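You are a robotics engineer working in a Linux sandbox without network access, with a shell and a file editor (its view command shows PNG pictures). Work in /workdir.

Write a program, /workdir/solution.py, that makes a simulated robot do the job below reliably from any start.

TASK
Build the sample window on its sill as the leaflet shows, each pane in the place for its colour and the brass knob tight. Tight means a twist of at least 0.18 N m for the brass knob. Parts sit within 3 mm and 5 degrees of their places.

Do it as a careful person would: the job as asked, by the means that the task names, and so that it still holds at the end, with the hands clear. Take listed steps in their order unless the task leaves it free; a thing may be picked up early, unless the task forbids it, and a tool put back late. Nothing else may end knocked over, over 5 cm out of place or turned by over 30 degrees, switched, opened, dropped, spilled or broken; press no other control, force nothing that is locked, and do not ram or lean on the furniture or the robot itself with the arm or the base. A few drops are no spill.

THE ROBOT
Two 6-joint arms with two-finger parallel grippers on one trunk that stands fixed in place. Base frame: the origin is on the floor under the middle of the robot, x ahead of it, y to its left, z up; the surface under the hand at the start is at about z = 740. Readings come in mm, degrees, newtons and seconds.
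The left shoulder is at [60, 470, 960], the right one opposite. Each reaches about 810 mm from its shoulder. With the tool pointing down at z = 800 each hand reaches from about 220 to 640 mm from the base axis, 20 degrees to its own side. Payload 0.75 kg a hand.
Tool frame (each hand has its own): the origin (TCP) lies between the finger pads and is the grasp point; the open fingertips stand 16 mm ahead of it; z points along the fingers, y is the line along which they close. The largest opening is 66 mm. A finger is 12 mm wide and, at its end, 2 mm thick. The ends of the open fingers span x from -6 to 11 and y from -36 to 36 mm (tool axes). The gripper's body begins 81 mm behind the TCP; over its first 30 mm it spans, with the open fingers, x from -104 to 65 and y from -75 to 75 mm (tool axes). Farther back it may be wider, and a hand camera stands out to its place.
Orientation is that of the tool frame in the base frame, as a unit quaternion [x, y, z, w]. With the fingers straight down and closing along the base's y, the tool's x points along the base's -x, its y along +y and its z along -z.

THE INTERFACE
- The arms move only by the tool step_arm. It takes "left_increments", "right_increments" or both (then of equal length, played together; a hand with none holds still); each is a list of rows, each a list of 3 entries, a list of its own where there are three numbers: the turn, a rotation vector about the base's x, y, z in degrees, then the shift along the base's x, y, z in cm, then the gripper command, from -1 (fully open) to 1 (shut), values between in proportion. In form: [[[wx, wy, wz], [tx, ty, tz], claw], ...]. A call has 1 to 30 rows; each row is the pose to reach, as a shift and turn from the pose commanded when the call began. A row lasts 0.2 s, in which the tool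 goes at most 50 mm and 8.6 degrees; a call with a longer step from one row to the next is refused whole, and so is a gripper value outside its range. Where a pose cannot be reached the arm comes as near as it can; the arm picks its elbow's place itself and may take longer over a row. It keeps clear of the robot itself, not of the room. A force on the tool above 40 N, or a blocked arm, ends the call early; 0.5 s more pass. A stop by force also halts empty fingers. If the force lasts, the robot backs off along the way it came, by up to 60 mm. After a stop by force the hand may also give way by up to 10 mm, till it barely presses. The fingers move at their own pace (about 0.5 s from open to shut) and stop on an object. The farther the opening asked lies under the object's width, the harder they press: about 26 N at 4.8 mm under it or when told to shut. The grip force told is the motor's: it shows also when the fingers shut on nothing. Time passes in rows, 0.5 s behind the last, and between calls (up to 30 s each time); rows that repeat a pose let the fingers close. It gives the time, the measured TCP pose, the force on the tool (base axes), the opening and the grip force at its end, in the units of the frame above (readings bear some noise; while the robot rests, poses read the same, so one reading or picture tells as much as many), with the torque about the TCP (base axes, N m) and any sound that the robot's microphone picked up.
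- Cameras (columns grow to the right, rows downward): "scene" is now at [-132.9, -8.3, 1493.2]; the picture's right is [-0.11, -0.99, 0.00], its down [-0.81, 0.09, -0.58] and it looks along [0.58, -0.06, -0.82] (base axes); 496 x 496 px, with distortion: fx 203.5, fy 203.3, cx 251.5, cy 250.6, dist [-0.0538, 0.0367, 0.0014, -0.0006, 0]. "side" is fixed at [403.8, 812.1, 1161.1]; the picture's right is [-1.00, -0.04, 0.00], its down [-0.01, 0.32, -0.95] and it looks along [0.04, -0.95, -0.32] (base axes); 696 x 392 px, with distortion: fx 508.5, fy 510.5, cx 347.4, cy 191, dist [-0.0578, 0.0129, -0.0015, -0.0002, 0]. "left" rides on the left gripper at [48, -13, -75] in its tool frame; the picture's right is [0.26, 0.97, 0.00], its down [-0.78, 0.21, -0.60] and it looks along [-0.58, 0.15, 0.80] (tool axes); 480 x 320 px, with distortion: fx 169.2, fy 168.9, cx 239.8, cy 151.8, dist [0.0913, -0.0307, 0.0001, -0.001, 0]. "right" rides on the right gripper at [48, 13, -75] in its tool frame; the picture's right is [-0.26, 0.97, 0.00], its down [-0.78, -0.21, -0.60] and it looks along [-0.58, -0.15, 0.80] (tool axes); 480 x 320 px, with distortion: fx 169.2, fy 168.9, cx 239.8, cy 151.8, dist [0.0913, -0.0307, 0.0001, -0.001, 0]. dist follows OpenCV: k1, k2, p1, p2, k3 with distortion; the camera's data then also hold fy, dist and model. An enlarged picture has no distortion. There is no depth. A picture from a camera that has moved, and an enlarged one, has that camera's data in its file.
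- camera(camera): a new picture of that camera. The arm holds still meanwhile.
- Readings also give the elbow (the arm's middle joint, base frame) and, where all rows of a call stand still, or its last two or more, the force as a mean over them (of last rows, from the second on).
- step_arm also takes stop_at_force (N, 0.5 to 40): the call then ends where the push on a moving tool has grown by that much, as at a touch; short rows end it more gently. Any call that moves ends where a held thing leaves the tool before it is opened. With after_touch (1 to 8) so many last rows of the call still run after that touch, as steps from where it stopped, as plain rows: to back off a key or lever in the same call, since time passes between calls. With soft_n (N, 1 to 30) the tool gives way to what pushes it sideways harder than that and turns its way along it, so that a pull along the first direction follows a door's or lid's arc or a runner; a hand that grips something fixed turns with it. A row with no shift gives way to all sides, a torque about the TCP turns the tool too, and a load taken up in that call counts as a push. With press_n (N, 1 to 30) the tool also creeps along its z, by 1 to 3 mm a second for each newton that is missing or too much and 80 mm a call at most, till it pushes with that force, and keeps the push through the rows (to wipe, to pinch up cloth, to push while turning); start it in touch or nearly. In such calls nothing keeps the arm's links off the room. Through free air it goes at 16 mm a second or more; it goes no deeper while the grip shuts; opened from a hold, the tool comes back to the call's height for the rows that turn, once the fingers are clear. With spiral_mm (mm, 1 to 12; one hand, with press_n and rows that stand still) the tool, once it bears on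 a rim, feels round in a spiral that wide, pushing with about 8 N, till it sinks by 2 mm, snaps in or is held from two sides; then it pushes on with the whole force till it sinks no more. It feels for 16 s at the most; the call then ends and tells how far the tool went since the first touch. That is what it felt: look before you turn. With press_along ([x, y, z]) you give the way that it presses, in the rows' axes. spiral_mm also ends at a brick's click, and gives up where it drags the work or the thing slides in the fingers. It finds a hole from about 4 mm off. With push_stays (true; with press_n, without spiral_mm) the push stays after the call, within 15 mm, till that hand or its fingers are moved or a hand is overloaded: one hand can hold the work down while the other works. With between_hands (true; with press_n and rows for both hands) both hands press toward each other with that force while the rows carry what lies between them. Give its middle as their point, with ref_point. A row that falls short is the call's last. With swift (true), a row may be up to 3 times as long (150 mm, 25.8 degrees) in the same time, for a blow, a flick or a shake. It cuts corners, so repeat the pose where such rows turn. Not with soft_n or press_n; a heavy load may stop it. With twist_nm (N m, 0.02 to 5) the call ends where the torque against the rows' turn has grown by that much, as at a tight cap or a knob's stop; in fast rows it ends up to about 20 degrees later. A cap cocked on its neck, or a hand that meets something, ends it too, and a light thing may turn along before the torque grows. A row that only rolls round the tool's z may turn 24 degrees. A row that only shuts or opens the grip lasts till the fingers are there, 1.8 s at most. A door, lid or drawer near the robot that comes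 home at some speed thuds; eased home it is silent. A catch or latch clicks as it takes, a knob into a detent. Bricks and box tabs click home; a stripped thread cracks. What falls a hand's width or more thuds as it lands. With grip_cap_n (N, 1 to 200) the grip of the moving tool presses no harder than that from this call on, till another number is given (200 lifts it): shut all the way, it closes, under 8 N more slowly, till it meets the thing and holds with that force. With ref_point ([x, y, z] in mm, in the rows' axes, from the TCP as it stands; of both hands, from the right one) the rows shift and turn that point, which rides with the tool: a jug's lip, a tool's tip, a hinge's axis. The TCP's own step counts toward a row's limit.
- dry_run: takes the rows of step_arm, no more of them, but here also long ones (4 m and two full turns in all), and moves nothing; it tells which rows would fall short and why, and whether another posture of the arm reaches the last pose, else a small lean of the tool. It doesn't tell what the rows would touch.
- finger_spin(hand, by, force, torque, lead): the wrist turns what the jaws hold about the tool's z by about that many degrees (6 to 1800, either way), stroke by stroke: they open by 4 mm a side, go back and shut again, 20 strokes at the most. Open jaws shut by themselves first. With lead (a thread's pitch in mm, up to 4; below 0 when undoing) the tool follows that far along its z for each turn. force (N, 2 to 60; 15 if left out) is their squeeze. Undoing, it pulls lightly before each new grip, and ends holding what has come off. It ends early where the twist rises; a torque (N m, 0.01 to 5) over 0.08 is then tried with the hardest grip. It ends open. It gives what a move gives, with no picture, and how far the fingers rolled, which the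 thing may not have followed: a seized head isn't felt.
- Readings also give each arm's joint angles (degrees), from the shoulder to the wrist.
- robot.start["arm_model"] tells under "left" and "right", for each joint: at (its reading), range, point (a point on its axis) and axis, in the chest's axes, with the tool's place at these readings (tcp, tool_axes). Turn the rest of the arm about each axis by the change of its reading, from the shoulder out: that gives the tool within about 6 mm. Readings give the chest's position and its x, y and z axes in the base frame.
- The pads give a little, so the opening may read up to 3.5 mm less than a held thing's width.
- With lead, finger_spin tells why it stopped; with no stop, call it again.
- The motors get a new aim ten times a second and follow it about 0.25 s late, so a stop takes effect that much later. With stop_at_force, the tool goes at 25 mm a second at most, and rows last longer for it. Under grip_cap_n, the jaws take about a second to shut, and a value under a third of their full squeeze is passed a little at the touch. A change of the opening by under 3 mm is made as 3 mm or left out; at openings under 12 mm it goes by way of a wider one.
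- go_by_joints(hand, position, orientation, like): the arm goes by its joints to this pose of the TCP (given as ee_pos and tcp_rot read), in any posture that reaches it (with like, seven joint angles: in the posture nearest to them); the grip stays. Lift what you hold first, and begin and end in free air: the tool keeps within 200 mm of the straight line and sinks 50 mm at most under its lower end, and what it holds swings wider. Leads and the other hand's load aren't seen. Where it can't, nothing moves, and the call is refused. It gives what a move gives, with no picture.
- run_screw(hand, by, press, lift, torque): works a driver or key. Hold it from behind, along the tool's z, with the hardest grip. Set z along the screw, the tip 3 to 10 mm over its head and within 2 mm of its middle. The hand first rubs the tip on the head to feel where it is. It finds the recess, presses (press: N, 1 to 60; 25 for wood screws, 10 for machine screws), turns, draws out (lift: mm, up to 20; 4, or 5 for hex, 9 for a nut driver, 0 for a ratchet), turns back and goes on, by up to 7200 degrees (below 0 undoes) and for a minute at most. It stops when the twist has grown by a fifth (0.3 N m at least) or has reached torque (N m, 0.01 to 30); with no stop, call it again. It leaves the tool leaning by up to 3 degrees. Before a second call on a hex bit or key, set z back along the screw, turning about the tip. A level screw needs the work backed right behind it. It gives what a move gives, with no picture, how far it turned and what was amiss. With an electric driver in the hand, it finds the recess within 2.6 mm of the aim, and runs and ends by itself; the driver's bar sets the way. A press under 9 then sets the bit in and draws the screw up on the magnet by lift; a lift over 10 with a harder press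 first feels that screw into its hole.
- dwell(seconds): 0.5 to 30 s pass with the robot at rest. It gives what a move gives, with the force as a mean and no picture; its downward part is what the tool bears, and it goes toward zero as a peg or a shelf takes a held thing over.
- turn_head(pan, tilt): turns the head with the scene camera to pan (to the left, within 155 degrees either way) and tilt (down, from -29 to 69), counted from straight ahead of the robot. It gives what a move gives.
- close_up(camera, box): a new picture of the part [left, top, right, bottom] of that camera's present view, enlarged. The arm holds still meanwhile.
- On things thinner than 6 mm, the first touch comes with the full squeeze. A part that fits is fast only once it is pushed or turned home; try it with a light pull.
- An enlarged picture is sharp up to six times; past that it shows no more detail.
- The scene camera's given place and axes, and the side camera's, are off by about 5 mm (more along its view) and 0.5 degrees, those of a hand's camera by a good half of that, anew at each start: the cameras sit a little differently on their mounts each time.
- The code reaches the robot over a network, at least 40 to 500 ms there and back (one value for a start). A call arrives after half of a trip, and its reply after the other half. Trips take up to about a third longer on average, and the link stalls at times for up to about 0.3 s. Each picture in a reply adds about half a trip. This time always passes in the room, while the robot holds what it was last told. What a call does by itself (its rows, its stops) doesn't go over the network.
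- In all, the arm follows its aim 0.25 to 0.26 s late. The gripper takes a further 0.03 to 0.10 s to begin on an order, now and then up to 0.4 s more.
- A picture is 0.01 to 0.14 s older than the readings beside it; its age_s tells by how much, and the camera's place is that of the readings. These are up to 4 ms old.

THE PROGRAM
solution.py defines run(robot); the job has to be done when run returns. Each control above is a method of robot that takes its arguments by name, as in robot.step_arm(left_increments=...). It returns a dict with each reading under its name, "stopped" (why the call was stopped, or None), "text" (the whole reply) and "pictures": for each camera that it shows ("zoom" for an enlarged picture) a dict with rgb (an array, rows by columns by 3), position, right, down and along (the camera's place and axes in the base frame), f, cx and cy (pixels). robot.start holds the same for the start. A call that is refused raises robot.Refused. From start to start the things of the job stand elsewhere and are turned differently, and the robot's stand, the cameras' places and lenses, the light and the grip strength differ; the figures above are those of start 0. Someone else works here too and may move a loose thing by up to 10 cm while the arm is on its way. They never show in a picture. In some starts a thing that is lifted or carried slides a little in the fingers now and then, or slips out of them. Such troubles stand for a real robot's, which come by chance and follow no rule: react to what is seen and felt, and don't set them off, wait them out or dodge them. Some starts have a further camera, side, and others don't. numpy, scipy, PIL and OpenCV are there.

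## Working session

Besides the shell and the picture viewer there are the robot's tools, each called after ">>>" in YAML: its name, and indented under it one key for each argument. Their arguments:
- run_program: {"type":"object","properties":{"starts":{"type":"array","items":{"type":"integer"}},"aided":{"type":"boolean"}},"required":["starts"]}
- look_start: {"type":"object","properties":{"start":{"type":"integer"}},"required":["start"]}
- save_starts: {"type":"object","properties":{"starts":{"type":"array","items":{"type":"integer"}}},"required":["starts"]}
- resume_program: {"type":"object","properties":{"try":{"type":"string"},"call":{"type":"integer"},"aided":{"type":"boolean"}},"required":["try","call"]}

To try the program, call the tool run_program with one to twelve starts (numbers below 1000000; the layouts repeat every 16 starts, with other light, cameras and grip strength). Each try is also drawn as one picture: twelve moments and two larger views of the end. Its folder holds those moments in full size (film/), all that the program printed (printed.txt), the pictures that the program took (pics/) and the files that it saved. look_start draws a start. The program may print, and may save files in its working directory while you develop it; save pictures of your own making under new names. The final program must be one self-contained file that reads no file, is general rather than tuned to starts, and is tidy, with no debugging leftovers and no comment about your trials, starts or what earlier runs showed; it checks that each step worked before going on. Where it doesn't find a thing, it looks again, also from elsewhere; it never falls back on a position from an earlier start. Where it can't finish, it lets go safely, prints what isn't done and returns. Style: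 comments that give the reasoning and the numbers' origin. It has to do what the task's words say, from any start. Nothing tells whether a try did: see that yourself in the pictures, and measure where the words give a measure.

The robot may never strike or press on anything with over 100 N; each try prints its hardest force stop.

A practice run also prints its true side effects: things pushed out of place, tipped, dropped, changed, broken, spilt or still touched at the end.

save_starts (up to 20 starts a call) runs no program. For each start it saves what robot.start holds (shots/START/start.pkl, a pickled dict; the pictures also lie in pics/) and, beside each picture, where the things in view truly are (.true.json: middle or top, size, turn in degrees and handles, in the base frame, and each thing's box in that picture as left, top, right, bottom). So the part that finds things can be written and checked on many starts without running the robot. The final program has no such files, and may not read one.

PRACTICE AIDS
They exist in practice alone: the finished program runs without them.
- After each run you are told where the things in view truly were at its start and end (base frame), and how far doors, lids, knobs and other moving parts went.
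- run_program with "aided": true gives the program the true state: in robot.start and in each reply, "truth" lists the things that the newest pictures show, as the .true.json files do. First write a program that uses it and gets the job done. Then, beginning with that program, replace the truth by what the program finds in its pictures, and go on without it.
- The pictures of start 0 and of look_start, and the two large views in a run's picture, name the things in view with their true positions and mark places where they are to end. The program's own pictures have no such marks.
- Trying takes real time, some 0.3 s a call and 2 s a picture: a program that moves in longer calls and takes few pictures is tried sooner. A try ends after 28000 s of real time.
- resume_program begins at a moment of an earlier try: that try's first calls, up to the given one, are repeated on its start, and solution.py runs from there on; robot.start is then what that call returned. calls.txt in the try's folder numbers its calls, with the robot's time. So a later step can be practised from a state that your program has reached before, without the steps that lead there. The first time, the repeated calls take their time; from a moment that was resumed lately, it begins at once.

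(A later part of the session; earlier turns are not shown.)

```bash
cd /workdir; cat src/f_find.py
```

```text
# ---------------------------------------------------------------- finding things

# Each material's colour against the table's, as in OPPONENTS: mean and spread of its lit and of
# its shaded faces, measured in pictures under different lights.
TONES = {'table': [((0, 0, 0), (.12, .015, .012)), ((-.3, .01, 0), (.25, .03, .02))],
         'white': [((.55, .03, .015), (.15, .03, .02)), ((-.05, .06, .01), (.3, .025, .015)),
                   ((.55, -.08, .07), (.15, .05, .04))],  # overexposed under warm light
         'wood': [((-.07, .32, .03), (.15, .04, .02)), ((-.7, .29, .02), (.25, .05, .025))],
         'brass': [((-.1, .35, .125), (.4, .07, .03))], 'red': [((-.4, .45, -.25), (.45, .12, .06))],
         'bronze': [((-.35, .3, .03), (.15, .12, .025))], 'green': [((-.22, .08, .18), (.15, .12, .03))],
         'blue': [((-.15, -.18, -.06), (.13, .1, .03))], 'frosted': [((.33, .025, 0), (.1, .025, .015))],
         'dark': [((-1, .1, .01), (.45, .15, .03))]}
TONES['glass'] = [mode for tint in OPACITY for mode in TONES[tint]]
ANY_TONE = .1  # density of a colour that belongs to none of them (print, glints, edges)
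# Heights of the things' origins over the table as they stand on it.
STANDING = {'leaflet': 0, 'level': 0, 'sill': 30, 'post block': 28, 'pane block': 20, 'rail': 9, 'bar': 8, 'knob': 0}
SLOTS = {'post block': [frame((0, y, 0)) for y in (-70, 0, 70)],
         'pane block': [frame((0, y, 21)) for y in (-75, -25, 25, 75)]}
LOADS = {'post block': ('near stile', 'mullion', 'far stile'), 'pane block': tuple(OPACITY)}
# What is seen of the pane block is mostly its panes, in any order; the posts differ by their pins.
GUISES = {**SHAPES, 'leaflet': [loft([(pm(210), (-96, -95), 0), (pm(210), (73, 74), 245)], 'white')],
          'post block': SHAPES['post block'] + [box(pm(13), pm(12, y), (0, POST), 'white') for y in (-70, 0, 70)],
          'pane block': [box(pm(65), (-100, -75), (-20, 0), 'wood')]
          + [box(pm(55), pm(2.5, y), (0, 57), 'glass') for y in (-75, -25, 25, 75)]
          + [box(pm(5, x), (-75, 100), (-20, 0), 'wood') for x in (-60, 60)]}
MARKS = {**SHAPES, 'stile': SHAPES['stile'][3:4], 'mullion': SHAPES['mullion'][3:4]}


class Skin:
    """Points spread evenly over a shape's outer faces, with normals, materials and area each."""

    def __init__(self, solids, count):
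        rng, solids = np.random.default_rng(0), [s for s in solids if s.stuff in TONES]
        hulls = [ConvexHull(s.corners) for s in solids]
        triangles = np.vstack([h.points[h.simplices] for h in hulls])
        owners = np.concatenate([[list(TONES).index(s.stuff)] * len(h.simplices) for s, h in zip(solids, hulls)])
        areas = norm(np.cross(triangles[:, 1] - triangles[:, 0], triangles[:, 2] - triangles[:, 0]), 1) / 2
        k = np.searchsorted(np.cumsum(areas), (np.arange(count) + .5) / count * areas.sum())
        points = (rng.dirichlet(np.ones(3), count)[..., None] * triangles[k]).sum(1)
        normals = np.vstack([h.equations[:, :3] for h in hulls])[k]
        outer = ~np.any([(np.c_[points + .5 * normals, np.ones(count)] @ s.planes.T < 0).all(1) for s in solids], 0)
        self.points, self.normals, self.stuffs, self.area = points[outer], normals[outer], owners[k][outer], areas.sum() / count


class Sight:
    """A picture held against the known scene: how much likelier each pixel is for each material."""

    def __init__(self, world, picture, fine):
        self.picture = picture
        self.shrink = shrink = 1 if fine or picture['f'] < 400 else 2
        self.camera = world.camera(picture['camera'], picture['joints'])[0]
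        self.size = np.array(picture['rgb'].shape[1::-1]) // shrink
        small = cv2.resize(picture['rgb'].astype(np.float32), tuple(self.size.tolist()), interpolation=cv2.INTER_AREA)
        self.ways = rays(picture, self.camera, (np.indices(self.size[::-1]).reshape(2, -1).T[:, ::-1] + .5) * shrink - .5)
        scene = world.scene(picture)
        self.depth, piece = cast(scene, self.camera[:3, 3], self.ways)[:2]
        known = np.array([list(TONES).index(s.stuff if s.stuff in TONES else 'dark') for _, _, s in scene] + [-1])[piece]
        tones = np.log(small.reshape(-1, 3) + 6) @ OPPONENTS
        # The table fills most of where it is expected, so its median gives exposure and cast.
        self.usable = (known == 0).sum() > 300
        tones -= np.median(tones[known == 0], 0) if self.usable else 0
        self.brightness = tones[:, 0]
        densities = [sum(np.exp(-.5 * (((tones - mean) / size) ** 2).sum(1)) / np.prod(size) for mean, size in modes)
                     / len(modes) / (2 * np.pi) ** 1.5 for modes in TONES.values()]
        self.likely = np.log1p(np.array(densities) / ANY_TONE)
        self.gain = self.likely - np.where(known < 0, 3, self.likely[known, np.arange(len(known))])
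        self.beyond = known < 0

    def index(self, points):
        """The pixel of each point, and whether it shows there: in view and behind nothing known."""
        pixels = np.floor((project(self.picture, self.camera, points) + .5) / self.shrink)
        shown = ((pixels >= 0) & (pixels < self.size)).all(-1)
        index = np.where(shown, pixels[..., 1] * self.size[0] + pixels[..., 0], 0).astype(int)
        return index, shown & (norm(points - self.camera[:3, 3], -1) < self.depth[index] + 12)

    def groove(self, pose):
        """How much darker a post at this pose is where its groove should be, on top and down the side."""
        facing = apply(inv(pose), self.camera[:3, 3])[0] > 100
        line = np.array([(10, 0, POST)] * 2 + [(13, 0, z) for z in (110, 120, 130, 140) if facing])
        index, shown = self.index(apply(pose, line + np.array([(0, -7.5, 0), (0, 0, 0), (0, 7.5, 0)])[:, None]))
        return ((.5, -1, .5) @ self.brightness[index] - .2) @ shown.all(0)

    def hints(self, stuff, height):
        """Where pixels of this material that nothing known explains meet a level plane."""
        chosen = (self.gain[stuff] > 2) & (self.ways[:, 2] < -.1) & (~self.beyond | (height > TABLE + 100))
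        along = (height - self.camera[2, 3]) / self.ways[chosen, 2]
        return (self.camera[:3, 3] + along[:, None] * self.ways[chosen])[along < self.depth[chosen] + 12]


def judge(sights, skin, poses):
    """For a thing at each pose: its gain summed over its solid angle, that angle, and the share shown."""
    axes, sums, views = poses[:, :3, :3].transpose(0, 2, 1), 0, 0
    points, normals = skin.points @ axes + poses[:, None, :3, 3], skin.normals @ axes
    for sight in sights:
        back = sight.camera[:3, 3] - points
        index, shown = sight.index(points)
        distance = norm(back, 2)
        facing = np.maximum((normals * back).sum(2), 0) / distance * shown
        angle = facing * skin.area / distance ** 2
        sums = sums + np.array([angle * sight.gain[skin.stuffs, index], angle, facing / len(skin.points)])
        views = views + (facing > 0)
    return (sums / np.maximum(views, 1)).sum(2) if sights else np.zeros((3, len(poses)))


def first_of_each(cells):
    return np.sort(np.unique(cells, axis=0, return_index=True)[1])


class Finder:
    """Finds things by the colours that they would give the pictures; the edge fit then refines."""

    def __init__(self, world):
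        self.world = world

    def sights(self, pictures, fine=False):
        return [s for s in (Sight(self.world, p, fine) for p in pictures) if s.usable]

    def table(self, pictures):
        """Measures the table top as the largest patch of its colour, and notes spots free on it."""
        cells = np.stack(np.meshgrid(np.arange(170, 1200, 10), np.arange(-900, 901, 10), [TABLE], indexing='ij'), -1)[:, :, 0]
        bare = np.zeros(cells.shape[:2], bool)
        for sight in self.sights(pictures):
            index, shown = sight.index(cells)
            bare |= shown & (sight.likely[0, index] > 6.5)
        patches = ndimage.label(ndimage.binary_opening(bare, np.ones((3, 3))))[0]
        top = patches == 1 + np.bincount(patches.ravel(), minlength=2)[1:].argmax()
        if top.sum() < 1000:
            raise Setback('the table is not in sight')
        xs, ys = cells[top.sum(1) > 20, 0, 0], cells[0, top.sum(0) > 15, 1]
        self.world.table = box((xs[0], xs[-1]), (ys[0], ys[-1]), (TABLE - 20, TABLE), 'table')
        spots = cells[::3, ::4][ndimage.binary_erosion(top, np.ones((5, 5)))[::3, ::4], :2]
        self.world.free_spots = sorted(spots[norm(spots - (300, 0), 1) < 350], key=lambda p: norm(p - (300, 0)))

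    def search(self, name, pictures, rests, guise, ghosts=()):
        """Gain and likeliest pose of an unknown thing on the table; (0, None) if nothing is like it.

        rests: the ways that it may lie, each within a quarter turn; guise: its (pose, solid) pieces;
        ghosts: poses at which it only seemed to be.
        """
        rng, sights, solids = self.world.rng, self.sights(pictures), [Solid(apply(p, s.corners), s.stuff) for p, s in guise]
        rough, fine, found, table = Skin(solids, 150), Skin(solids, 700), [], self.world.table
        stuff = np.bincount(rough.stuffs).argmax()

        def poses(states, rest):
            out = np.tile(np.eye(4), (len(states), 1, 1))
            out[:, :3, :3] = Rotation.from_rotvec(states[:, 2:] * (0, 0, 1)).as_matrix()
            out[:, :2, 3], out[:, 2, 3] = states[:, :2], TABLE
            return out @ rest

        # The leaflet's white margin would pass for a bar, so the obstacles' feet are shunned as well.
        shunned = [(pose, s.half[:2] + 35) for _, pose, s in self.world.pieces(OBSTACLES & set(self.world.carrier))]
        shunned += [(pose, 40) for pose in ghosts]

        def allowed(states):
            places = np.c_[states[:, :2], np.full(len(states), TABLE)]
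            good = (np.abs(places - table.middle)[:, :2] < table.half[:2] + 5).all(1)
            for pose, half in shunned:
                good &= (np.abs(apply(inv(pose), places)[:, :2]) > half).any(1)
            return states[good]

        for rest in rests:
            points = apply(rest, rough.points[rough.stuffs == stuff])
            hints = np.vstack([np.zeros((0, 3))] + [s.hints(stuff, TABLE + points[:, 2].mean()) for s in sights])[:, :2]
            hints = rng.permutation(allowed(hints))
            hints = hints[first_of_each(hints // (np.ptp(points, axis=0).max() / 20 + 3))][:500]
            if not len(hints):
                continue
            states = np.array([(*p, yaw) for p in hints for yaw in np.radians(np.arange(-85, 90, 180 if name == 'knob' else 10))])
            for size in (12, 8, 5, 3, 2, 1.5, 1, 0):
                states = states[np.argsort(-judge(sights, rough if size > 4 else fine, poses(states, rest))[0])]
                best = states[first_of_each(states / (1, 1, DEG) // (2 * size + .1))[:30]]
                states = np.vstack([best, np.repeat(best, 10, 0) + rng.normal(size=(10 * len(best), 3)) * size * (1, 1, .6 * DEG)])
                states = allowed(states)
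            found.append((*judge(sights, fine, poses(best[:1], rest))[:, 0], poses(best[:1], rest)[0]))
        gain, angle, share, pose = max(found, key=lambda f: f[0], default=(0, 0, 0, None))
        print('   search', name, round(gain / (angle + 1e-9), 1), round(share, 2))
        # Things in plain view gain 3 to 6 a pixel, and show a quarter of their skin.
        return (gain, pose) if gain > 1.8 * angle and share > .08 else (0, None)

    def find(self, names, pictures):
        """Enters in the estimate those of these unknown things that the pictures show.

        The one that explains most goes first, so that no small thing is seen in a large one.
        """
        for block in set(LOADS) & set(self.world.carrier):
            self.load(block, pictures)
        gains, ghosts = {name: np.inf for name in names if PARTS[name] in STANDING}, {name: [] for name in names}
        while gains:
            name = max(gains, key=gains.get)
            # Half a turn changes no thing's look, so its own y is taken to point away from the robot.
            rests = [frame((0, 0, STANDING[PARTS[name]])) @ turn('z', -np.pi / 2)]
            gains[name], pose = self.search(name, pictures, rests, [(np.eye(4), s) for s in GUISES[PARTS[name]]], ghosts[name])
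            if pose is None or gains[name] == max(gains.values()):
                ghosts[name].append(pose)
                if pose is None or self.enter(name, pose, pictures) or len(ghosts[name]) > 2:
                    del gains[name]

    def lock_on(self, hand, looks):
        """Fits an arm's errors, still degrees wide, to its first looks (lists of pictures).

        The first look may lock on wrong edges. Then under 0.55 of all edges match, else over 0.6,
        so the fit is begun from each look in turn.
        """
        world, before, now, results = self.world, self.world.snapshot(), self.world.joints[hand], []
        for first in range(len(looks)):
            world.restore(before)
            shares = []
            for pictures in looks[first:] + looks[:first]:
                world.moved(hand, pictures[0]['joints'][hand])
                seen = [v for name, v in world.absorb(pictures).items() if name != hand]
                shares.append(sum(count * share for count, share in seen) / max(1, sum(count for count, _ in seen)))
            world.moved(hand, now)
            results.append((np.mean(shares), world.snapshot()))
            print('   lock', hand, np.array(shares))
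            if min(shares) > .58 and np.mean(shares) > .67:
                break
        world.restore(max(results, key=lambda r: r[0])[1])

    def stayed(self, name, pictures):
        """Fits the estimate to pictures, and tells whether a thing on the table is where it was.

        Its colours may show it elsewhere; then the place where more of its edges match is kept.
        """
        world, before, was = self.world, self.world.snapshot(), self.world.pose(name)
        count, share = world.absorb(pictures).get(name, (0, 0))
        kept = world.snapshot()
        guise = [(inv(was) @ pose, s) for _, pose, s in world.pieces([name, *world.load_of(name)])]
        world.forget(name)
        pose = self.search(name, pictures, [frame((0, 0, was[2, 3] - TABLE), was[:3, :3])], guise)[1]
        if pose is None and count > 10 and share < .45:
            if name == 'sill' or name in LOADS:  # too large to be lost, so merely hidden
                world.restore(before)
            return False
        if pose is not None:
            world.restore(before)
            self.stand(name, pose)
            if world.absorb(pictures).get(name, (0, 0))[1] > max(share + .06, .45):
                print('   MOVED', name, share, gap(was, world.pose(name)) / spread(1, 1))
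                return norm(gap(was, world.pose(name)) / spread(8, 1e3 if name == 'knob' else 6)) < 1
        world.restore(kept)
        return True

    def stand(self, name, pose):
        """Enters a thing as lying on the table, which leaves only its place and yaw in doubt."""
        self.world.put(name, None, pose, np.full(6, 1e-3))
        self.world.loosen(name, spread((4, 4, .4), (.15, .15, 3)), frame(axes=pose[:3, :3].T))

    def enter(self, name, pose, pictures):
        """Fits a found thing's edges, or, if they are not there, drops it again and gives False."""
        world, before = self.world, self.world.snapshot()
        self.stand(name, pose)
        if name in LOADS:
            self.load(name, pictures)
        elif name in OBSTACLES:
            world.absorb(pictures, [name])
        elif world.absorb(pictures).get(name, (0, 0))[1] < (.4 if name == 'knob' else .55):
            print('   dropped', name)
            world.restore(before)
        return name in world.carrier

    def load(self, block, pictures):
        """Tells which unknown part stands in which of a block's slots, and which way the stiles' grooves face."""
        world, names = self.world, [name for name in LOADS[block] if name not in self.world.carrier]
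        if not names:
            return
        slots = [s for s in SLOTS[block] if all(norm(gap(s, world.relative[n])[:3]) > 20 for n in world.load_of(block))]
        sights = self.sights(pictures, True)
        gains = np.array([judge(sights, Skin(MARKS[PARTS[n]], 500), world.pose(block) @ np.array(slots))[0] for n in names])
        order = max(itertools.permutations(range(len(slots)), len(names)), key=lambda o: gains[range(len(names)), o].sum())
        for name, k in zip(names, order):
            world.put(name, block, slots[k], spread((.6, .6, .3), (.7, .7, 1)))
        seen = world.absorb(pictures)
        for name in set(names) & set(STILES):
            ways, sights = (np.eye(4), turn('z', np.pi)), self.sights(pictures, True)
            print('   groove',np.array([sum(s.groove(world.pose(name) @ way) for s in sights) for way in ways]))
            way = max(ways, key=lambda way: sum(s.groove(world.pose(name) @ way) for s in sights))
            world.put(name, block, world.relative[name] @ way, spread((.6, .6, .3), (.7, .7, 1)))
        if len(names) < len(LOADS[block]):  # one that slipped out may have fallen back, or not
            for name in names:
                print('   back in slot?', name, seen.get(name))
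                if seen.get(name, (0, 0))[1] < .45:
                    world.forget(name)
```

```bash
cd /workdir; cat src/g_plan.py
```

```text
# ---------------------------------------------------------------- planning

PAD = 8       # the pads bear on a part this far ahead of the tool's origin
TIP = 16      # and the fingers end this far ahead of it
LEEWAY = 8    # room between each open finger and the part as the hand comes
LET_GO = 4    # the same as it leaves
BACK = 45     # length of the straight way in and out, and of the lift off a support
NEAR = 14     # fine moves begin this far off a guide or a block
# A part is first brought here from its guides' mouth: over the stud, which stands 30 over the
# posts, and toward the robot, where the reach is easier.
HOVER = (0, -20, 38)
PARKED = {hand: pointing((340, 450 * side, 1100), -55 * DEG * side, 30 * DEG) for hand, side in SIDES.items()}


class Grip:
    """A way to hold a part: the tool's pose in the part's frame, and the width between the pads.

    like: the grip that it amounts to, if the part is round or is turned square by the pads.
    """

    def __init__(self, pose, width, like=None):
        self.pose, self.width, self.like = pose, width, like or self


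def grips_round(points, closings, step=10):
    """Grips at these points for each (heading of the closing line, width), from all round."""
    return [Grip(backed(frame(point) @ turn('z', heading + flip) @ turn('y', np.pi - lean), PAD), width)
            for point in points for heading, width in closings for flip in (0, np.pi)
            for lean in np.radians(np.arange(-180, 180, step))]


POST_GRIPS = grips_round([(0, 0, z) for z in (35, 60, 85, 110, 132)], [(0, 24), (np.pi / 2, 26)])
PANE_GRIPS = grips_round([(x, 0, z) for x in (-42, -21, 0, 21, 42) for z in (-28, 0, 28)
                          if z or abs(x) > 40], [(0, 5)])
TURNING_GRIPS, HIGH_GRIPS = ([Grip(backed(frame((0, 0, z)) @ turn('y', np.pi - lean * DEG), PAD), 27.4)
                              for lean in range(-70, 71, 5)] for z in (16, 20))
KNOB_GRIPS = TURNING_GRIPS + HIGH_GRIPS
ROUND = [turn('z', a * DEG) for a in range(0, 360, 15)]
GRIPS = {'stile': POST_GRIPS, 'mullion': POST_GRIPS, **{tint: PANE_GRIPS for tint in OPACITY},
         'bar': grips_round([(x, 0, z) for x in (-34, -17, 0, 17, 34) for z in (-6, 8)], [(0, 20)], 5),
         'rail': grips_round([(x, 0, z) for x in range(-100, 101, 20) for z in (-4, 4)], [(0, 28)]),
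         'knob': KNOB_GRIPS + [Grip(way @ g.pose, g.width, g) for g in KNOB_GRIPS for way in ROUND[1:]]}
# Where a part may change hands: over the table's near edge, upright or turned any way.
MEETINGS = np.array([frame(place, axes) for place in ((330, 0, 1000), (400, 0, 1030), (310, 70, 1010), (310, -70, 1010))
                     for axes in [way[:3, :3] for way in ROUND] + list(Rotation.random(500, 0).as_matrix())])


def part_boxes(name):
    """Boxes round a part in its own frame."""
    if name == 'leaflet':
        return Boxes.of([(frame((0, -10, 122)) @ turn('x', -35 * DEG), box(pm(215), pm(12), pm(155), 'white'))])
    if name == 'level':  # its ends are seen poorly
        return Boxes.of([(np.eye(4), box(pm(260), pm(17), (0, 57), 'red'))])
    return Boxes.of((np.eye(4), s) for s in SHAPES[PARTS[name]])


def hopeless(hand, poses):
    """A quick test for tool poses that lie beyond a joint's end by more than the arm's errors."""
    return joint_room(inverse(hand, np.array(poses))).min() < -6 * DEG


def corners_of(name):
    return np.vstack([s.corners for s in SHAPES[PARTS[name]]])


def middle_of(name):
    boxes = part_boxes(name)
    return np.average(boxes.middle, 0, boxes.half.prod(1))


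class Seat:
    """A place in the window: its pose, and how a part goes down into it.

    entry: height over the place at which the part meets its guides; leading: the points that
    meet them; play: how far off these may be; most_fall: greatest height from which the guides
    bring the part home by themselves; bite: how deep it has to be to be surely in them.
    """

    def __init__(self, sill, relative, entry, leading, play, most_fall=0, bite=3.5):
        self.relative, self.pose, self.play = relative, sill @ relative, np.array(play)
        self.entry, self.leading, self.most_fall, self.bite = entry, np.array(leading, float), most_fall, bite
        self.hover = frame(sill[:3, :3] @ HOVER) @ raised(self.pose, entry)


# Heights over the sill's top, stacked from its groove's floor, 72 mm panes and the bar's web.
LOWER_PANE = 32
BAR = LOWER_PANE + 36 + 4.5
UPPER_PANE = BAR + 4.5 + 36
RAIL_TOP = POST + 18
THREAD = 6  # set on the stud, the knob rests this far over the rail: six turns of 1 mm
LEFT_BAY, RIGHT_BAY = -PITCH / 2, PITCH / 2
WINDOW = Boxes.of([(np.eye(4), box(pm(155), pm(25), (0, RAIL_TOP + 15), 'white'))])

# The leaflet's steps 2 to 7: what goes where (x and z on the sill; x runs to the robot's right).
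STEPS = [(('mullion',), 0, 0), (STILES, -PITCH, 0), (STILES, PITCH, 0),
         (('bronze',), RIGHT_BAY, LOWER_PANE), (('frosted',), LEFT_BAY, LOWER_PANE),
         (BARS, LEFT_BAY, BAR), (BARS, RIGHT_BAY, BAR),
         (('green',), RIGHT_BAY, UPPER_PANE), (('blue',), LEFT_BAY, UPPER_PANE),
         (('rail',), 0, POST + 9),
         (('knob',), 0, RAIL_TOP + THREAD)]


def seats_for(sill, name, x, z):
    """The seats at this place in the sill's frame, one for each way round that the part fits."""
    kind, place = PARTS[name], frame((x, 0, z))
    both = place, place @ turn('z', np.pi)
    if kind in ('stile', 'mullion'):
        return [Seat(sill, p, TENON, [(0, 0, -TENON)], (.8, .8)) for p in ([both[x > 0]] if x else both)]
    if kind == 'knob':
        return [Seat(sill, place @ way, STUD - 18 - THREAD, [(0, 0, 0)], (.6, .6)) for way in ROUND]
    half, play = {'rail': (9, (.6, .6)), 'bar': (8, (.8, .5))}.get(kind, (36, (.8, .5)))
    leading = [(k, 0, -half) for k in ((-PITCH, 0, PITCH) if kind == 'rail' else pm(55))]
    entry = STUD if kind == 'rail' else POST - z + half
    most_fall = {'rail': 0, 'bar': entry - 8}.get(kind, entry - 40)
    return [Seat(sill, p, entry, leading, play, most_fall, 6 if kind == 'bar' else 3.5) for p in both]


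class Planner:
    """Chooses grips, hand-overs, pushes and paths that are in reach and clear of all that is known."""
    BODY = {hand: Boxes.of((np.eye(4), s) for s in HAND_BODY + [LENS_BOX[hand]]) for hand in SIDES}
    DECK = Boxes.of([(np.eye(4), DECK)])
    LINKS = {k: Boxes.of([(np.eye(4), s)]) for k, s in ARM_LINKS.items()}

    def __init__(self, world):
        self.world, self.finger_boxes, self.usable = world, {}, {}
        self.dare = 0    # margins (mm, degrees) that are given up where nothing else goes
        self.tried = []  # (hand, tool pose) used in this step; after a setback others are preferred

    def fingers(self, opening):
        opening = round(min(opening, FULL_OPENING))
        if opening not in self.finger_boxes:
            self.finger_boxes[opening] = Boxes.of(fingers(np.eye(4), opening, FINGER_BLOCKS))
        return self.finger_boxes[opening]

    def hand(self, hand, opening):
        return self.BODY[hand] + self.fingers(opening)

    def arm(self, hand, q, tip):
        """The arm's boxes at these readings; tip: the boxes that ride with the tool."""
        frames = self.world.bent_chain(hand, q)[0]
        return sum((link.at(frames[k]) for k, link in self.LINKS.items()), tip.at(frames[6]))

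    def loaded(self, hand):
        """The hand as it is, with what it holds."""
        boxes, name = self.hand(hand, self.world.opening[hand]), self.world.held(hand)
        return boxes + part_boxes(name).at(self.world.relative[name]) if name else boxes

    def room(self, *without):
        """Boxes of the furniture and of the parts that no hand holds."""
        names = [n for n, carrier in self.world.carrier.items() if n not in without and carrier not in SIDES]
        return sum((part_boxes(n).at(self.world.pose(n)) for n in names),
                   Boxes.of((np.eye(4), s) for s in (TABLE_TOP, DECK)))

    def strain(self, hand, poses, easy=25):
        """A cost for coming within easy degrees of a joint's end at these tool poses; None beyond."""
        if hopeless(hand, poses):
            return None
        readings = [self.world.readings_for(hand, pose) for pose in poses]
        least = min(map(joint_room, readings)) / DEG
        if least < 4 - self.dare:
            return None
        # The robot refuses poses that, as read, bring the hand within some 15 mm of its deck.
        if any(self.BODY[hand].at(forward(hand, q)).clearance(self.DECK, 20) < 18 - self.dare for q in readings):
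            return None
        return 1.5 * max(0, 1 - least / easy) ** 2

    def grudge(self, hand, tool):
        return sum(3 * np.exp(-norm(gap(pose, tool) / spread(30, 30)) ** 2) for its, pose in self.tried if its == hand)

    def clear(self, hand, pose, opening, room, body=6, tips=1.5):
        """Whether the hand is clear at a pose; the fingers may come closer than the rest."""
        if self.fingers(opening).at(pose).clearance(room, tips) < tips - self.dare:
            return False
        forearm = self.LINKS[2].at(chain(hand, inverse(hand, pose))[2])
        return (self.BODY[hand].at(pose) + forearm).clearance(room, body) >= body

    def grips(self, name):
        """The part's grips at which it is clear of the gripper's body, for each hand."""
        kind = PARTS[name]
        if kind not in self.usable:
            boxes = part_boxes(name)
            self.usable[kind] = [(hand, g) for hand in SIDES for g in GRIPS[kind]
                                 if self.BODY[hand].at(g.pose).clearance(boxes, 5) >= 5]
        return self.usable[kind]

    def burden(self, name, grip, pose):
        """A cost for a part that hangs off to one side of the pads, and for a leaning tool."""
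        tool = pose @ grip.pose
        lever = apply(pose, middle_of(name)) - apply(tool, (0, 0, PAD))
        return (norm(lever[:2]) / 35) ** 2 + (np.arccos(np.clip(-tool[2, 2], -1, 1)) / (65 * DEG)) ** 2

    def pick_cost(self, name, hand, grip, pose, room):
        tool = pose @ grip.pose
        ways = [tool, backed(tool, BACK / 2), backed(tool, BACK), raised(tool, BACK / 2), raised(tool, BACK)]
        if tool[2, 2] > .1 or hopeless(hand, ways):
            return None
        if not all(self.clear(hand, p, grip.width + 2 * LEEWAY, room) for p in ways):
            return None
        strain = self.strain(hand, ways[::2])
        return None if strain is None else strain + self.burden(name, grip, pose) + self.grudge(hand, tool)

    def place_cost(self, name, hand, grip, seat, room):
        """Cost of seating a part with this grip, and the height from which it is left to slide."""
        tool = seat.pose @ grip.pose
        if tool[2, 2] > .1 or hopeless(hand, [seat.hover @ grip.pose, raised(tool, seat.entry + NEAR)]):
            return None
        opening, fall, most = grip.width + 2 * LET_GO, np.inf, seat.most_fall + 5 * self.dare * (name in OPACITY)
        heights = np.r_[np.arange(seat.entry + NEAR, most, -15), np.arange(most, 0, -2), 0]
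        q = inverse(hand, raised(tool, heights[0]))
        bend = inv(self.world.bent_chain(hand, q)[0][6]) @ forward(hand, q)
        for height in heights:
            pose = raised(tool, height)
            if (joint_room(inverse(hand, pose @ bend)) < (6 - self.dare) * DEG or not self.clear(hand, pose, opening, room, 5)
                    or self.fingers(grip.width - 1).at(pose).clearance(room) < 2.5 - self.dare / 2):
                break
            fall = height
        if fall > most:
            return None
        ways = [backed(raised(tool, fall), d) for d in (0, BACK / 2, BACK)] + [seat.hover @ grip.pose]
        # Fine moves go astray near a stretched elbow or a straight wrist, so the entry needs more room.
        strains = self.strain(hand, ways), self.strain(hand, [raised(tool, seat.entry)], 45)
        if None in strains or not all(self.clear(hand, p, opening, room, 5) for p in ways):
            return None
        camera = inv(raised(tool, seat.entry) @ self.world.mount[hand])
        seen = apply(camera, apply(raised(seat.pose, seat.entry), seat.leading))
        hidden = np.mean((np.abs(seen[:, :2]) > seen[:, 2:] * (1.3, .85)).any(1))
        cost = strains[0] + 2 * strains[1] + 2 * self.burden(name, grip, seat.pose) + self.grudge(hand, tool)
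        return cost + hidden + fall / 15, fall

    def fall(self, hand, name, seat):
        """The height at which the part, as it is held now, has to be let go."""
        grip = Grip(inv(self.world.relative[name]), self.world.opening[hand] + 1)
        for self.dare in range(self.dare, 5, 2):
            found = self.place_cost(name, hand, grip, seat, self.room(name))
            if found:
                return found[1]
        raise Setback(f'the {name} cannot be seated as it is held')

    def picks(self, name, pose, room):
        """(cost, hand, grip) of the ways to take a part that lies at this pose, the best first."""
        for grips in self.grips(name), self.askew(name, pose, room):
            costs = [(cost, hand, g) for hand, g in grips if (cost := self.pick_cost(name, hand, g, pose, room)) is not None]
            if costs:
                return sorted(((cost + abs(g.width - g.like.width) / 8, hand, g) for cost, hand, g in costs), key=lambda c: c[0])
        return []

    def askew(self, name, pose, room):
        """Grips that come at a bar or rail off square, rolled or skewed, for where no other reaches."""
        if PARTS[name] in ('bar', 'rail'):
            skews = [('x', -12), ('x', 12)] + [('z', angle) for angle in (-15, 15, -30, 30, -45, 45)]
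            for (axis, angle), (hand, grip) in itertools.product(skews, self.grips(name)):
                point, angle = frame(apply(grip.pose, (0, 0, PAD))), angle * DEG
                spin = point @ turn(axis, angle) @ inv(point)
                if (pose @ grip.pose)[2, 2] < 0 and part_boxes(name).at(raised(pose @ spin, 6)).clearance(room, 2) >= 2:
                    yield hand, Grip(spin @ grip.pose, grip.width / np.cos(angle) + 16 * np.tan(abs(angle)), grip)  # pads: 16 mm

    def places(self, name, seats, among):
        """(cost, hand, grip, seat, fall) of the ways to seat a part, the best first."""
        room = self.room(name)
        costs = ((self.place_cost(name, hand, g, seat, room), hand, g, seat) for hand, g in among for seat in seats)
        return sorted(((c[0], hand, g, seat, c[1]) for c, hand, g, seat in costs if c), key=lambda c: c[0])

    def handover(self, name, starts, places, limit=np.inf):
        """The cheapest route under limit on which the part changes hands in the air, or None."""
        poses, room, eases = MEETINGS @ frame(-middle_of(name)), self.room(name), {}

        def ease(hand, grip):
            """Per meeting: degrees of room in the joints, less some for a tilted or levering load."""
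            if (hand, grip) not in eases:
                tools = poses @ grip.pose
                least = np.minimum(*(joint_room(inverse(hand, backed(tools, d))) for d in (0, BACK))) / DEG
                lever = norm((tools @ (0, 0, PAD, 1) - MEETINGS[:, :, 3])[:, :2], 1)
                eases[hand, grip] = np.where(least > 12, np.minimum(least, 35) - lever / 4 + 5 * (poses[:, 2, 2] - 1), -np.inf)
            return eases[hand, grip]

        pairs = ((a[0] + b[0] + 2, *a[1:], *b[1:3]) for a in starts for b in places if a[1] != b[1])
        for cost, giver, first, taker, taken in sorted((p for p in pairs if p[0] < limit), key=lambda p: p[0]):
            given = first.like
            if norm((given.pose - taken.pose) @ (0, 0, PAD, 1)) < 35 or norm((given.pose - taken.pose) @ (0, 0, -100, 1)) < 130:
                continue
            both = np.minimum(ease(giver, given), ease(taker, taken))
            giving, taking = self.hand(giver, given.width + 2 * LET_GO), self.hand(taker, taken.width + 2 * LEEWAY)
            if both.max() < 5 or any(giving.at(backed(given.pose, out)).clearance(taking.at(backed(taken.pose, back)), 12) < 12
                                     for out, back in ((0, 0), (0, BACK / 2), (BACK / 2, 0), (0, BACK), (BACK, 0))):
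                continue
            for k in np.argsort(-both)[:min(8, (both >= 5).sum())]:
                tools = [(hand, backed(poses[k] @ g.pose, d)) for hand, g in ((giver, given), (taker, taken)) for d in (0, BACK)]
                arms = [self.arm(hand, inverse(hand, tool), self.BODY[hand]) for hand, tool in tools[::2]]
                if (arms[0].clearance(arms[1], 20) >= 20 and part_boxes(name).at(poses[k]).clearance(room, 20) >= 20
                        and all(self.clear(hand, tool, FULL_OPENING, room, 20, 20) for hand, tool in tools)):
                    return cost, giver, first, ('pass', poses[k], taken)
        return None

    def relay(self, name, starts, places):
        """A first hand-over to any grip from which a second one leads to the seat, or None."""
        holder = starts[0][1]
        middles = [(norm(apply(g.pose, (0, 0, PAD)) - middle_of(name)) / 35, hand, g) for hand, g in self.grips(name)
                   if hand != holder and g.like is g]
        for middle in sorted(middles, key=lambda m: m[0]):
            if (first := self.handover(name, starts[:1], [middle])) and self.handover(name, [middle], places):
                return first
        return None

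    def spots(self, name, room, side=np.eye(4)):
        """Poses on the table, the handiest first, in which a part has 20 mm of room all round."""
        boxes, corners, table = part_boxes(name).at(side), apply(side, corners_of(name)), self.world.table
        wide = Boxes(boxes.middle, boxes.axes, boxes.half + (20, 20, 0) @ np.abs(boxes.axes))
        for spot, way in itertools.product(self.world.free_spots, ROUND[::2]):
            pose = frame((*spot, TABLE - corners[:, 2].min())) @ way
            over = np.abs(apply(pose, corners) - table.middle)[:, :2] - table.half[:2]
            if over.max() < 10 and wide.at(raised(pose, 3)).clearance(room, 2) >= 2:
                yield pose @ side

    def stopover(self, name, starts, places, room, limit=np.inf):
        """The cheapest route under limit on which the part is laid on a free spot and taken anew."""
        best = None
        for tried, pose in enumerate(self.spots(name, room)):
            if not starts or not places or starts[0][0] + places[0][0] + 3 >= limit or best and tried > 150:
                break
            puts = ((cost + more, hand, g) for cost, hand, g in starts[:15]
                    if (more := self.pick_cost(name, hand, g.like, pose, room)) is not None)
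            gets = (cost + more for cost, hand, g, _, _ in places[:15] for spun in ROUND[::2 if name == 'knob' else 24]
                    if (more := self.pick_cost(name, hand, g, pose @ spun, room)) is not None)
            put = next(puts, None)
            cost = put[0] + next(gets, np.inf) + 3 if put else np.inf
            if cost < limit:
                limit, best = cost, (cost, *put[1:], ('rest', pose))
        return best

    def rest(self, hand):
        """A pose on a free spot in which the hand can lay down what it holds, or None."""
        name, room = self.world.held(hand), self.room()
        grip = self.starts(name, room)[0][2]
        sides = [np.eye(4)] if PARTS[name] in STANDING else [turn(axis, k * np.pi / 2) for axis in 'xy' for k in (1, -1)]
        return next((pose for side in sides for pose in self.spots(name, room, side)
                     if self.pick_cost(name, hand, grip, pose, room) is not None), None)

    def starts(self, name, room):
        """The ways to take a part, or the grip in which it is held already."""
        holder = self.world.carrier[name]
        if holder not in SIDES:
            return self.picks(name, self.world.pose(name), room)
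        return [(0, holder, Grip(inv(self.world.relative[name]), self.world.opening[holder] + 1))]

    def route(self, name, seats):
        """How a part gets to its seat: cost, first hand and grip, and what that hand then does.

        A hand-over costs as much as a slide of 30 mm, a stop on the table half as much again.
        """
        room = self.room(name)
        starts = self.starts(name, room)
        places = self.places(name, seats, [(hand, g) for hand, g in self.grips(name) if g.like is g]) if starts else []
        direct = self.places(name, seats, [starts[0][1:]]) if self.world.carrier[name] in SIDES else places
        first = {(hand, g.like): (cost, g) for cost, hand, g in starts[::-1]}
        best = min(((first[hand, g][0] + cost, hand, first[hand, g][1], ('seat', seat, fall))
                    for cost, hand, g, seat, fall in direct if (hand, g) in first), key=lambda r: r[0], default=(np.inf,))
        best = self.handover(name, starts, places, best[0]) or best
        if PARTS[name] in ('bar', 'rail', 'knob'):
            best = self.stopover(name, starts, places, room, best[0]) or best
        return best if len(best) > 1 else self.relay(name, starts, places) if places else None

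    def fetch(self, name, seats):
        """A route to a free spot for a part that the built window would hide or cut off, else None."""
        room, sill = self.room(name), self.world.pose('sill')
        later = room + WINDOW.at(sill)
        along, behind, _ = apply(inv(sill), self.world.pose(name)[:3, 3])
        lying = self.world.carrier[name] not in SIDES
        if lying and not (behind > 0 and abs(along) < 200) and self.picks(name, self.world.pose(name), later):
            return None
        places = self.places(name, seats, [(hand, g) for hand, g in self.grips(name) if g.like is g])
        starts = self.starts(name, room)
        return self.stopover(name, starts, places, later) or not lying and self.stopover(name, starts, places, room)

    def pull(self, block):
        """How to draw a block nearer if a part in it is out of reach: handle, hand, grip and shift.

        The handle is its nearest part; pulled by that, the block follows like a trailer.
        """
        world, here = self.world, self.world.pose(block)
        load = sorted(world.load_of(block), key=lambda n: world.relative[n][1, 3])
        bare, rest = self.room(*PARTS), self.room(block, *load)

        def easy(shift, most):
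            picks = (self.picks(name, frame(shift) @ world.pose(name), bare) for name in load[::-1])
            return all(p and p[0][0] < most for p in picks)

        if len(load) < 2 or easy(np.zeros(3), 2.5):
            return None
        boxes = sum((part_boxes(n).at(world.relative[n]) for n in load), part_boxes(block))
        handles = self.picks(load[0], world.pose(load[0]), self.room(load[0]))
        for length, angle in itertools.product(range(20, 130, 10), (0, -15, 15, -30, 30)):
            shift = (here @ turn('z', angle * DEG))[:3, 1] * -length
            if all(boxes.at(raised(frame(k * shift) @ here, 9)).clearance(rest, 8) >= 8 for k in (.5, 1)) and easy(shift, 1.2):
                for _, hand, grip in handles:
                    if self.pick_cost(load[0], hand, grip, frame(shift) @ world.pose(load[0]), rest) is not None:
                        return load[0], hand, grip, shift
        return None

    def push(self, block, shift):
        """Hand and tool pose at which both open fingertips touch the side that faces away from shift."""
        here, half, room = self.world.pose(block), SHAPES[block][0].half, self.room(block)
        inward = max((here[:3, k] * sign for k in (0, 1) for sign in (1, -1)), key=lambda way: way @ shift)
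        tip = (here[:3, 3] - inward * (np.abs(inward @ here[:3, :3]) @ half + 3)) * (1, 1, 0) + (0, 0, TABLE + 11)
        options = []
        for hand, tilt, roll in itertools.product(SIDES, (5, 15, 25, 35, 45, 55), (0, np.pi)):
            tool = backed(pointing(tip, np.arctan2(inward[1], inward[0]), tilt * DEG) @ turn('z', roll), TIP)
            ends = [frame(-NEAR * unit(shift)) @ tool, frame(shift) @ tool]
            ways = [backed(end, d) for end in ends for d in (0, BACK)]
            strain = self.strain(hand, ways)
            if strain is not None and all(self.clear(hand, p, FULL_OPENING, room, 10) for p in ways):
                options.append((strain + tilt / 100, hand, tool))
        return min(options, key=lambda o: o[0])[1:] if options else None

    def strokes(self, knob):
        """The best way to turn the knob on its stud: hand, grip, first and last heading; or None.

        The stud is mostly out of reach from straight above, so the leaning tool swings round it.
        """
        room, found = self.room('knob'), []
        for hand, grip in itertools.product(SIDES, TURNING_GRIPS):
            if grip.pose[2, 2] > -.45:
                continue
            run, last = [], None
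            for heading in np.radians(np.arange(360, -365, -5)):
                tool = frame(knob) @ turn('z', heading) @ grip.pose
                q = inverse(hand, tool)
                fine = (joint_room(q) > 8 * DEG and q[2] > 36 * DEG and joint_room(inverse(hand, backed(tool, BACK))) > 4 * DEG
                        and self.clear(hand, tool, grip.width + 2 * LEEWAY, room, 6, 3))
                if not fine or run and np.abs(q - last).max() > 20 * DEG:
                    if len(run) > 4:
                        found.append((hand, grip, run[0], run[-1]))
                    run = []
                if fine:
                    run, last = run + [heading], q
        return max(found, key=lambda s: s[2] - s[3], default=None)

    def path(self, hand, target):
        """Joint readings through which the hand gets to a pose with its load, or None."""
        world, other = self.world, OTHER[hand]
        start, goal, tip = world.joints[hand], world.readings_for(hand, target), self.loaded(hand)
        if joint_room(goal) < 0:
            return None
        room = self.room() + self.DECK.at(frame((8, 0, 8))) + self.arm(other, world.joints[other], self.loaded(other))
        ends = [(world.pose(hand)[:3, 3], self.arm(hand, start, tip).clearance(room)),
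                (target[:3, 3], self.arm(hand, goal, tip).clearance(room))]

        def free(a, b):
            # Soft joints stray up to 15 mm on the way; near an end, its own room must do.
            for q in np.linspace(a, b, int(np.abs(b - a).max() / (1.5 * DEG)) + 3)[1:]:
                place = forward(hand, q)[:3, 3]
                needed = min(18, *(clear - 1 + max(0, norm(place - end) - 20) / 6 for end, clear in ends))
                if self.arm(hand, q, tip).clearance(room, needed) < needed:
                    return False
            return True

        def aside(q, scale):
            pose = forward(hand, q)
            shift = scale * (world.rng.normal(size=3) * 50 + (-20, 20 * SIDES[hand], 70))
            return inverse(hand, frame(shift) @ backed(pose, scale * world.rng.uniform(0, 60)))

        if free(start, goal):
            return [goal]
        for scale in np.linspace(.3, 2.5, 120):
            a, b = aside(start, scale), aside(goal, scale)
            if min(joint_room(a), joint_room(b)) > 3 * DEG and free(start, a) and free(goal, b) and free(a, b):
                return [b, goal] if free(start, b) else [a, goal] if free(a, goal) else [a, b, goal]
        return None
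```

```bash
cd /workdir; sed -n 1,260p src/h_job.py
```

```text
# ---------------------------------------------------------------- the job

LOOSE = ('rail', *BARS, 'knob')
TIGHT = .18  # N m, from the task
# Hand poses from which its camera sees what the deck or the window hides from the head; between
# them they turn each joint far enough to measure its zero.
LOOKOUTS = {hand: [pointing((x, y * side, 1010), heading * DEG * side, tilt * DEG) @ turn('z', roll * DEG * side)
                   for x, y, heading, tilt, roll in ((450, 330, -50, 10, 0), (270, 250, -90, 0, 0), (330, 330, 15, 0, 0),
                                                     (500, 150, -60, 15, 90), (500, 50, 15, 60, -150))]
            for hand, side in SIDES.items()}
SLID = spread((8, 8, .2), (.2, .2, 6))  # how far a thing on the table may be off after a touch
SEEN = .3  # of a part's edges 0.4 to 0.9 match where it is, and under 0.3 where it is not


class Job:
    """Takes the leaflet's steps, looking before and after each."""

    def __init__(self, robot):
        self.robot, self.rig = robot, Rig(robot)
        self.world = self.rig.world
        self.planner, self.finder = Planner(self.world), Finder(self.world)
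        self.seats, self.origins = {}, {}

    # ------------------------------------------------------------ getting about and looking

    def go(self, hand, pose):
        corners = self.planner.path(hand, pose)
        if corners is None:
            raise Setback(f'the {hand} arm has no free way')
        self.rig.travel(hand, corners)

    def park(self, hand):
        if norm(gap(self.world.pose(hand), PARKED[hand])[:3]) > 40:
            self.go(hand, PARKED[hand])

    def withdraw(self, hand):
        """Draws an empty hand back, or a held part up out of its guides, as far as the reach allows."""
        world, pose, name = self.world, self.world.pose(hand), self.world.held(hand)
        ways = [backed(pose, distance) for distance in range(BACK, 0, -5)]
        if name:
            boxes, room = part_boxes(name).at(world.pose(name)), self.planner.room()
            free = next((h for h in range(0, 200, 5) if boxes.at(frame((0, 0, h))).clearance(room) > 2), 0)
            ways = [raised(pose, height) for height in range(max(BACK, free + 10), 0, -5)]
        way = next((way for way in ways if joint_room(world.readings_for(hand, way)) > 0), None)
        if way is not None:
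            self.rig.slide(hand, way, 4 if name else 6)

    def tiles(self):
        """Three close-ups of the head that together show the table."""
        return self.rig.shots(*[('scene', [(x, y + dy, z) for x, z in ((200, TABLE), (740, TABLE), (680, 950))
                                           for dy in (-220, 220)]) for y in (380, 0, -380)])

    def wake(self):
        """Lifts both arms, parks them out of the head's view, and finds the table and all on it."""
        rig, world = self.rig, self.world
        for hand in SIDES:
            low = 1090 - world.pose(hand)[2, 3]
            rig.play(hand, [rig.aim[hand] - np.eye(6)[1] * np.clip(low / 400, 0, 20 * DEG)])
        for hand in SIDES:
            rig.jump(hand, PARKED[hand])
        rig.read(self.robot.turn_head(pan=0, tilt=48))
        world.scene_camera = camera_pose(self.robot.camera(camera='scene')['pictures']['scene'])
        pictures = self.tiles() + [rig.shoot('scene')]
        self.finder.table(pictures)
        self.finder.find(sorted(OBSTACLES), pictures)
        self.finder.find(('sill', *LOADS, *LOOSE), pictures[:3])
        for hand in SIDES:
            looks = [rig.shots((hand,)), *self.lookouts(hand)]
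            self.finder.lock_on(hand, looks)
            for pictures in looks:
                self.finder.find(self.missing(), pictures)
        if self.missing():
            raise Setback(f'the {self.missing()[0]} is not to be found')

    def missing(self):
        return [name for name in PARTS if name not in self.world.carrier and name not in OBSTACLES]

    def lookouts(self, hand):
        """Takes a hand from lookout to lookout, and gives the pictures of each."""
        self.park(OTHER[hand])
        for pose in LOOKOUTS[hand]:
            if self.planner.path(hand, pose):
                self.go(hand, pose)
                yield self.rig.shots((hand,), (hand, (450, 0, TABLE), 150))

    def survey(self):
        """Checks the places of all that stands on the table, and looks for missing parts, also with the hands."""
        for hand in SIDES:
            self.park(hand)
        pictures = self.tiles()
        for name in self.world.load_of(None):
            if name not in OBSTACLES:
                self.finder.stayed(name, pictures)
        self.finder.find(self.missing(), pictures)
        for hand in SIDES:
            looks = self.lookouts(hand)
            while self.missing() and not self.world.held(hand) and (pictures := next(looks, None)):
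                self.world.absorb(pictures)
                self.finder.find(self.missing(), pictures)

    def absorb(self, pictures, *suspects):
        """Fits the estimate to pictures, and gives the least share of edges matched among the suspects.

        Each is (name, slack[, axes of the slack]); if it matches poorly, it is tried as shifted by that.
        """
        world = self.world
        before = world.snapshot()
        seen = world.absorb(pictures)
        for name, *slack in suspects:
            count, share = seen.get(name, (0, 0))
            if count and share < .7:
                after = world.snapshot()
                world.restore(before)
                world.loosen(name, *slack)
                loose, again = world.snapshot(), world.absorb(pictures)
                points, better = again.get(name, (0, 0))
                if better > share + .12 and points > count / 2:
                    print('   SHIFTED', name, '%.2f %.2f' % (share, better), gap(after['relative'][name], world.relative[name]) / spread(1, 1))
                    before, seen = loose, again
                else:
                    world.restore(after)
        return min(seen.get(name, (0, 0))[1] for name, *_ in suspects)

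    def watch(self, hand, name, points=None):
        """Pictures of a part by the head and a hand; close on some points if they are given."""
        whole = apply(self.world.pose(name), corners_of(name))
        return self.rig.shots(('scene', whole, 30), (hand,), (hand, whole if points is None else points, 20))

    def follow(self, hand, pictures, slip, *others):
        """Refits the pose of a held part, which may have slid and turned between the pads."""
        name = self.world.held(hand)
        pads = inv(self.world.relative[name]) @ frame((0, 0, PAD))
        self.world.loosen(name, spread(slip, slip), pads)
        return self.absorb(pictures, (name, spread((5, .3, 5), (.5, 7, .5)), pads), *others)

    # ------------------------------------------------------------ taking, passing and laying down

    def clasp(self, hand, name, grip):
        """Comes to a part, makes sure that it is still there, and shuts the fingers on it."""
        rig, world = self.rig, self.world
        if world.held(hand):
            self.put_away(hand)
        rig.grip(hand, grip.width + 2 * LEEWAY, 3)
        self.planner.tried.append((hand, world.pose(name) @ grip.pose))
        self.go(hand, backed(world.pose(name) @ grip.pose, BACK))
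        # (distance, tolerance) after each look; it lines up before it comes nearer.
        for stages in ((BACK, 3), (22, 3)), ((0, 1.5),):
            pictures = self.watch(hand, name, apply(world.pose(name) @ grip.pose, [(0, y, PAD) for y in pm(grip.width)]))
            carrier = world.carrier[name]
            if carrier in SIDES:
                there = self.follow(carrier, pictures, .2) > SEEN
            elif carrier:
                there = self.absorb(pictures, (carrier, SLID), (name, spread((4, 1, .3), 1))) > SEEN
            else:
                there = self.finder.stayed(name, pictures)
            if not there:
                raise Setback(f'the {name} is not where it was')
            for back, tolerance in stages:
                rig.reach(hand, backed(world.pose(name) @ grip.pose, back), [(0, 0, PAD)], tolerance)
        rig.grip(hand, 0, 6)
        print('   width', world.opening[hand], rig.reply[hand + '_gripper_force'], 'off', gap(world.pose(name) @ grip.pose, world.pose(hand)) / spread(1, 1))

    def take(self, hand, name, grip):
        """Clasps a part. The pads centre and square it; along them it keeps the place that it had."""
        world, giver = self.world, self.world.carrier[name]
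        self.clasp(hand, name, grip)
        if abs(world.opening[hand] - grip.like.width + 1) > 3:
            raise Setback(f'the {name} is not between the fingers')
        off = gap(grip.pose, inv(world.pose(name)) @ world.pose(hand)) * (1, 0, 1, 0, 1, 0)
        world.put(name, hand, inv(grip.like.pose @ nudge(off)), spread(.05, .05))
        world.loosen(name, spread((1.5, .3, 1.5), (.5, 2, .5)), inv(world.relative[name]) @ frame((0, 0, PAD)))
        if grip.width != grip.like.width:
            world.loosen(name, spread((4, .5, 2), 3), inv(world.relative[name]) @ frame((0, 0, PAD)))
        if giver in SIDES:
            self.release(giver)
            self.park(giver)
        else:
            self.withdraw(hand)
        self.follow(hand, self.watch(hand, name), .2)

    def release(self, hand):
        self.rig.grip(hand, self.world.opening[hand] + 2 * LET_GO + 1, 4)
        self.withdraw(hand)

    def hand_over(self, giver, name, pose, grip):
        self.go(giver, pose @ inv(self.world.relative[name]))
        self.follow(giver, self.watch(giver, name), 1)
        self.take(OTHER[giver], name, grip)

    def lay_down(self, hand, name, pose):
        rig, world = self.rig, self.world
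        self.go(hand, raised(pose, BACK) @ inv(world.relative[name]))
        for height, tolerance in ((12, 4), (2, 2)):
            self.follow(hand, self.watch(hand, name), .5)
            rig.reach(hand, raised(pose, height) @ inv(world.relative[name]), [world.relative[name][:3, 3]], tolerance, 4)
        rig.slide(hand, raised(pose, -1.5) @ inv(world.relative[name]), 1.5, False)
        off = gap(pose, world.pose(name))
        print('   laid', off / spread(1, 1))
        self.finder.stand(name, pose @ nudge(off * (1, 1, 0, 0, 0, 1)))
        self.release(hand)
        self.absorb(self.watch(hand, name), (name, SLID))

    def put_away(self, hand):
        """Lays what a hand holds on a free spot."""
        name = self.world.held(hand)
        pose = self.planner.rest(hand)
        if pose is None:
            raise Setback(f'there is no spot to lay the {name} on')
        self.park(OTHER[hand])
        self.lay_down(hand, name, pose)

    def draw_near(self, block):
        """Pulls a block nearer if a part in it is out of reach. False if there was nothing to do."""
        world, plan = self.world, self.planner.pull(block)
        if plan:
            name, hand, grip, shift = plan
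            print('pull', block, shift)
            self.origins.setdefault(block, world.pose(block))
            self.park(OTHER[hand])
            self.clasp(hand, name, grip)
            self.shove(hand, block, shift)
            self.release(hand)
            self.absorb(self.watch(hand, block), (block, SLID))
            print('   pulled', gap(self.origins[block], world.pose(block)) / spread(1, 1))
        return bool(plan)

    def shove(self, hand, block, shift):
        """Slides a block over the table; the soft arm lags, so a second stroke makes up for that."""
        world = self.world
        start = world.pose(hand)
        self.rig.slide(hand, frame(shift) @ start, 2.5, False)
        lag = (shift - (world.pose(hand) - start)[:3, 3]) * (1, 1, 0)
        self.rig.slide(hand, frame(shift + lag * min(1, 10 / norm(lag))) @ start, 2.5, False, frame(shift) @ start)
        world.relative[block] = frame((world.pose(hand) - start)[:3, 3] * (1, 1, 0)) @ world.relative[block]
        world.loosen(block, spread((4, 4, 0), (0, 0, 4)))

    def push_back(self, block):
        """Returns a block to within 25 mm of where it stood."""
        rig, world = self.rig, self.world
        for _ in range(3):
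            shift = (self.origins[block] - world.pose(block))[:3, 3] * (1, 1, 0)
            plan = self.planner.push(block, shift) if norm(shift) > 25 else None
            print('push', shift, plan is not None)
            if plan is None:
                return
            hand, tool = plan[0], inv(world.pose(block)) @ plan[1]
            self.park(OTHER[hand])
            rig.grip(hand, FULL_OPENING, 3)
            ahead = frame(-NEAR * unit(shift))
            self.go(hand, backed(ahead @ world.pose(block) @ tool, BACK))
            self.absorb(self.watch(hand, block), (block, SLID))
            rig.reach(hand, ahead @ world.pose(block) @ tool, [(0, 0, TIP)], 3)
            rig.slide(hand, world.pose(block) @ tool, 2.5, False)
            self.shove(hand, block, shift)
            rig.slide(hand, backed(frame(-5 * unit(shift)) @ world.pose(hand), BACK), 4)
            self.absorb(self.watch(hand, block), (block, SLID))

    # ------------------------------------------------------------ building
```

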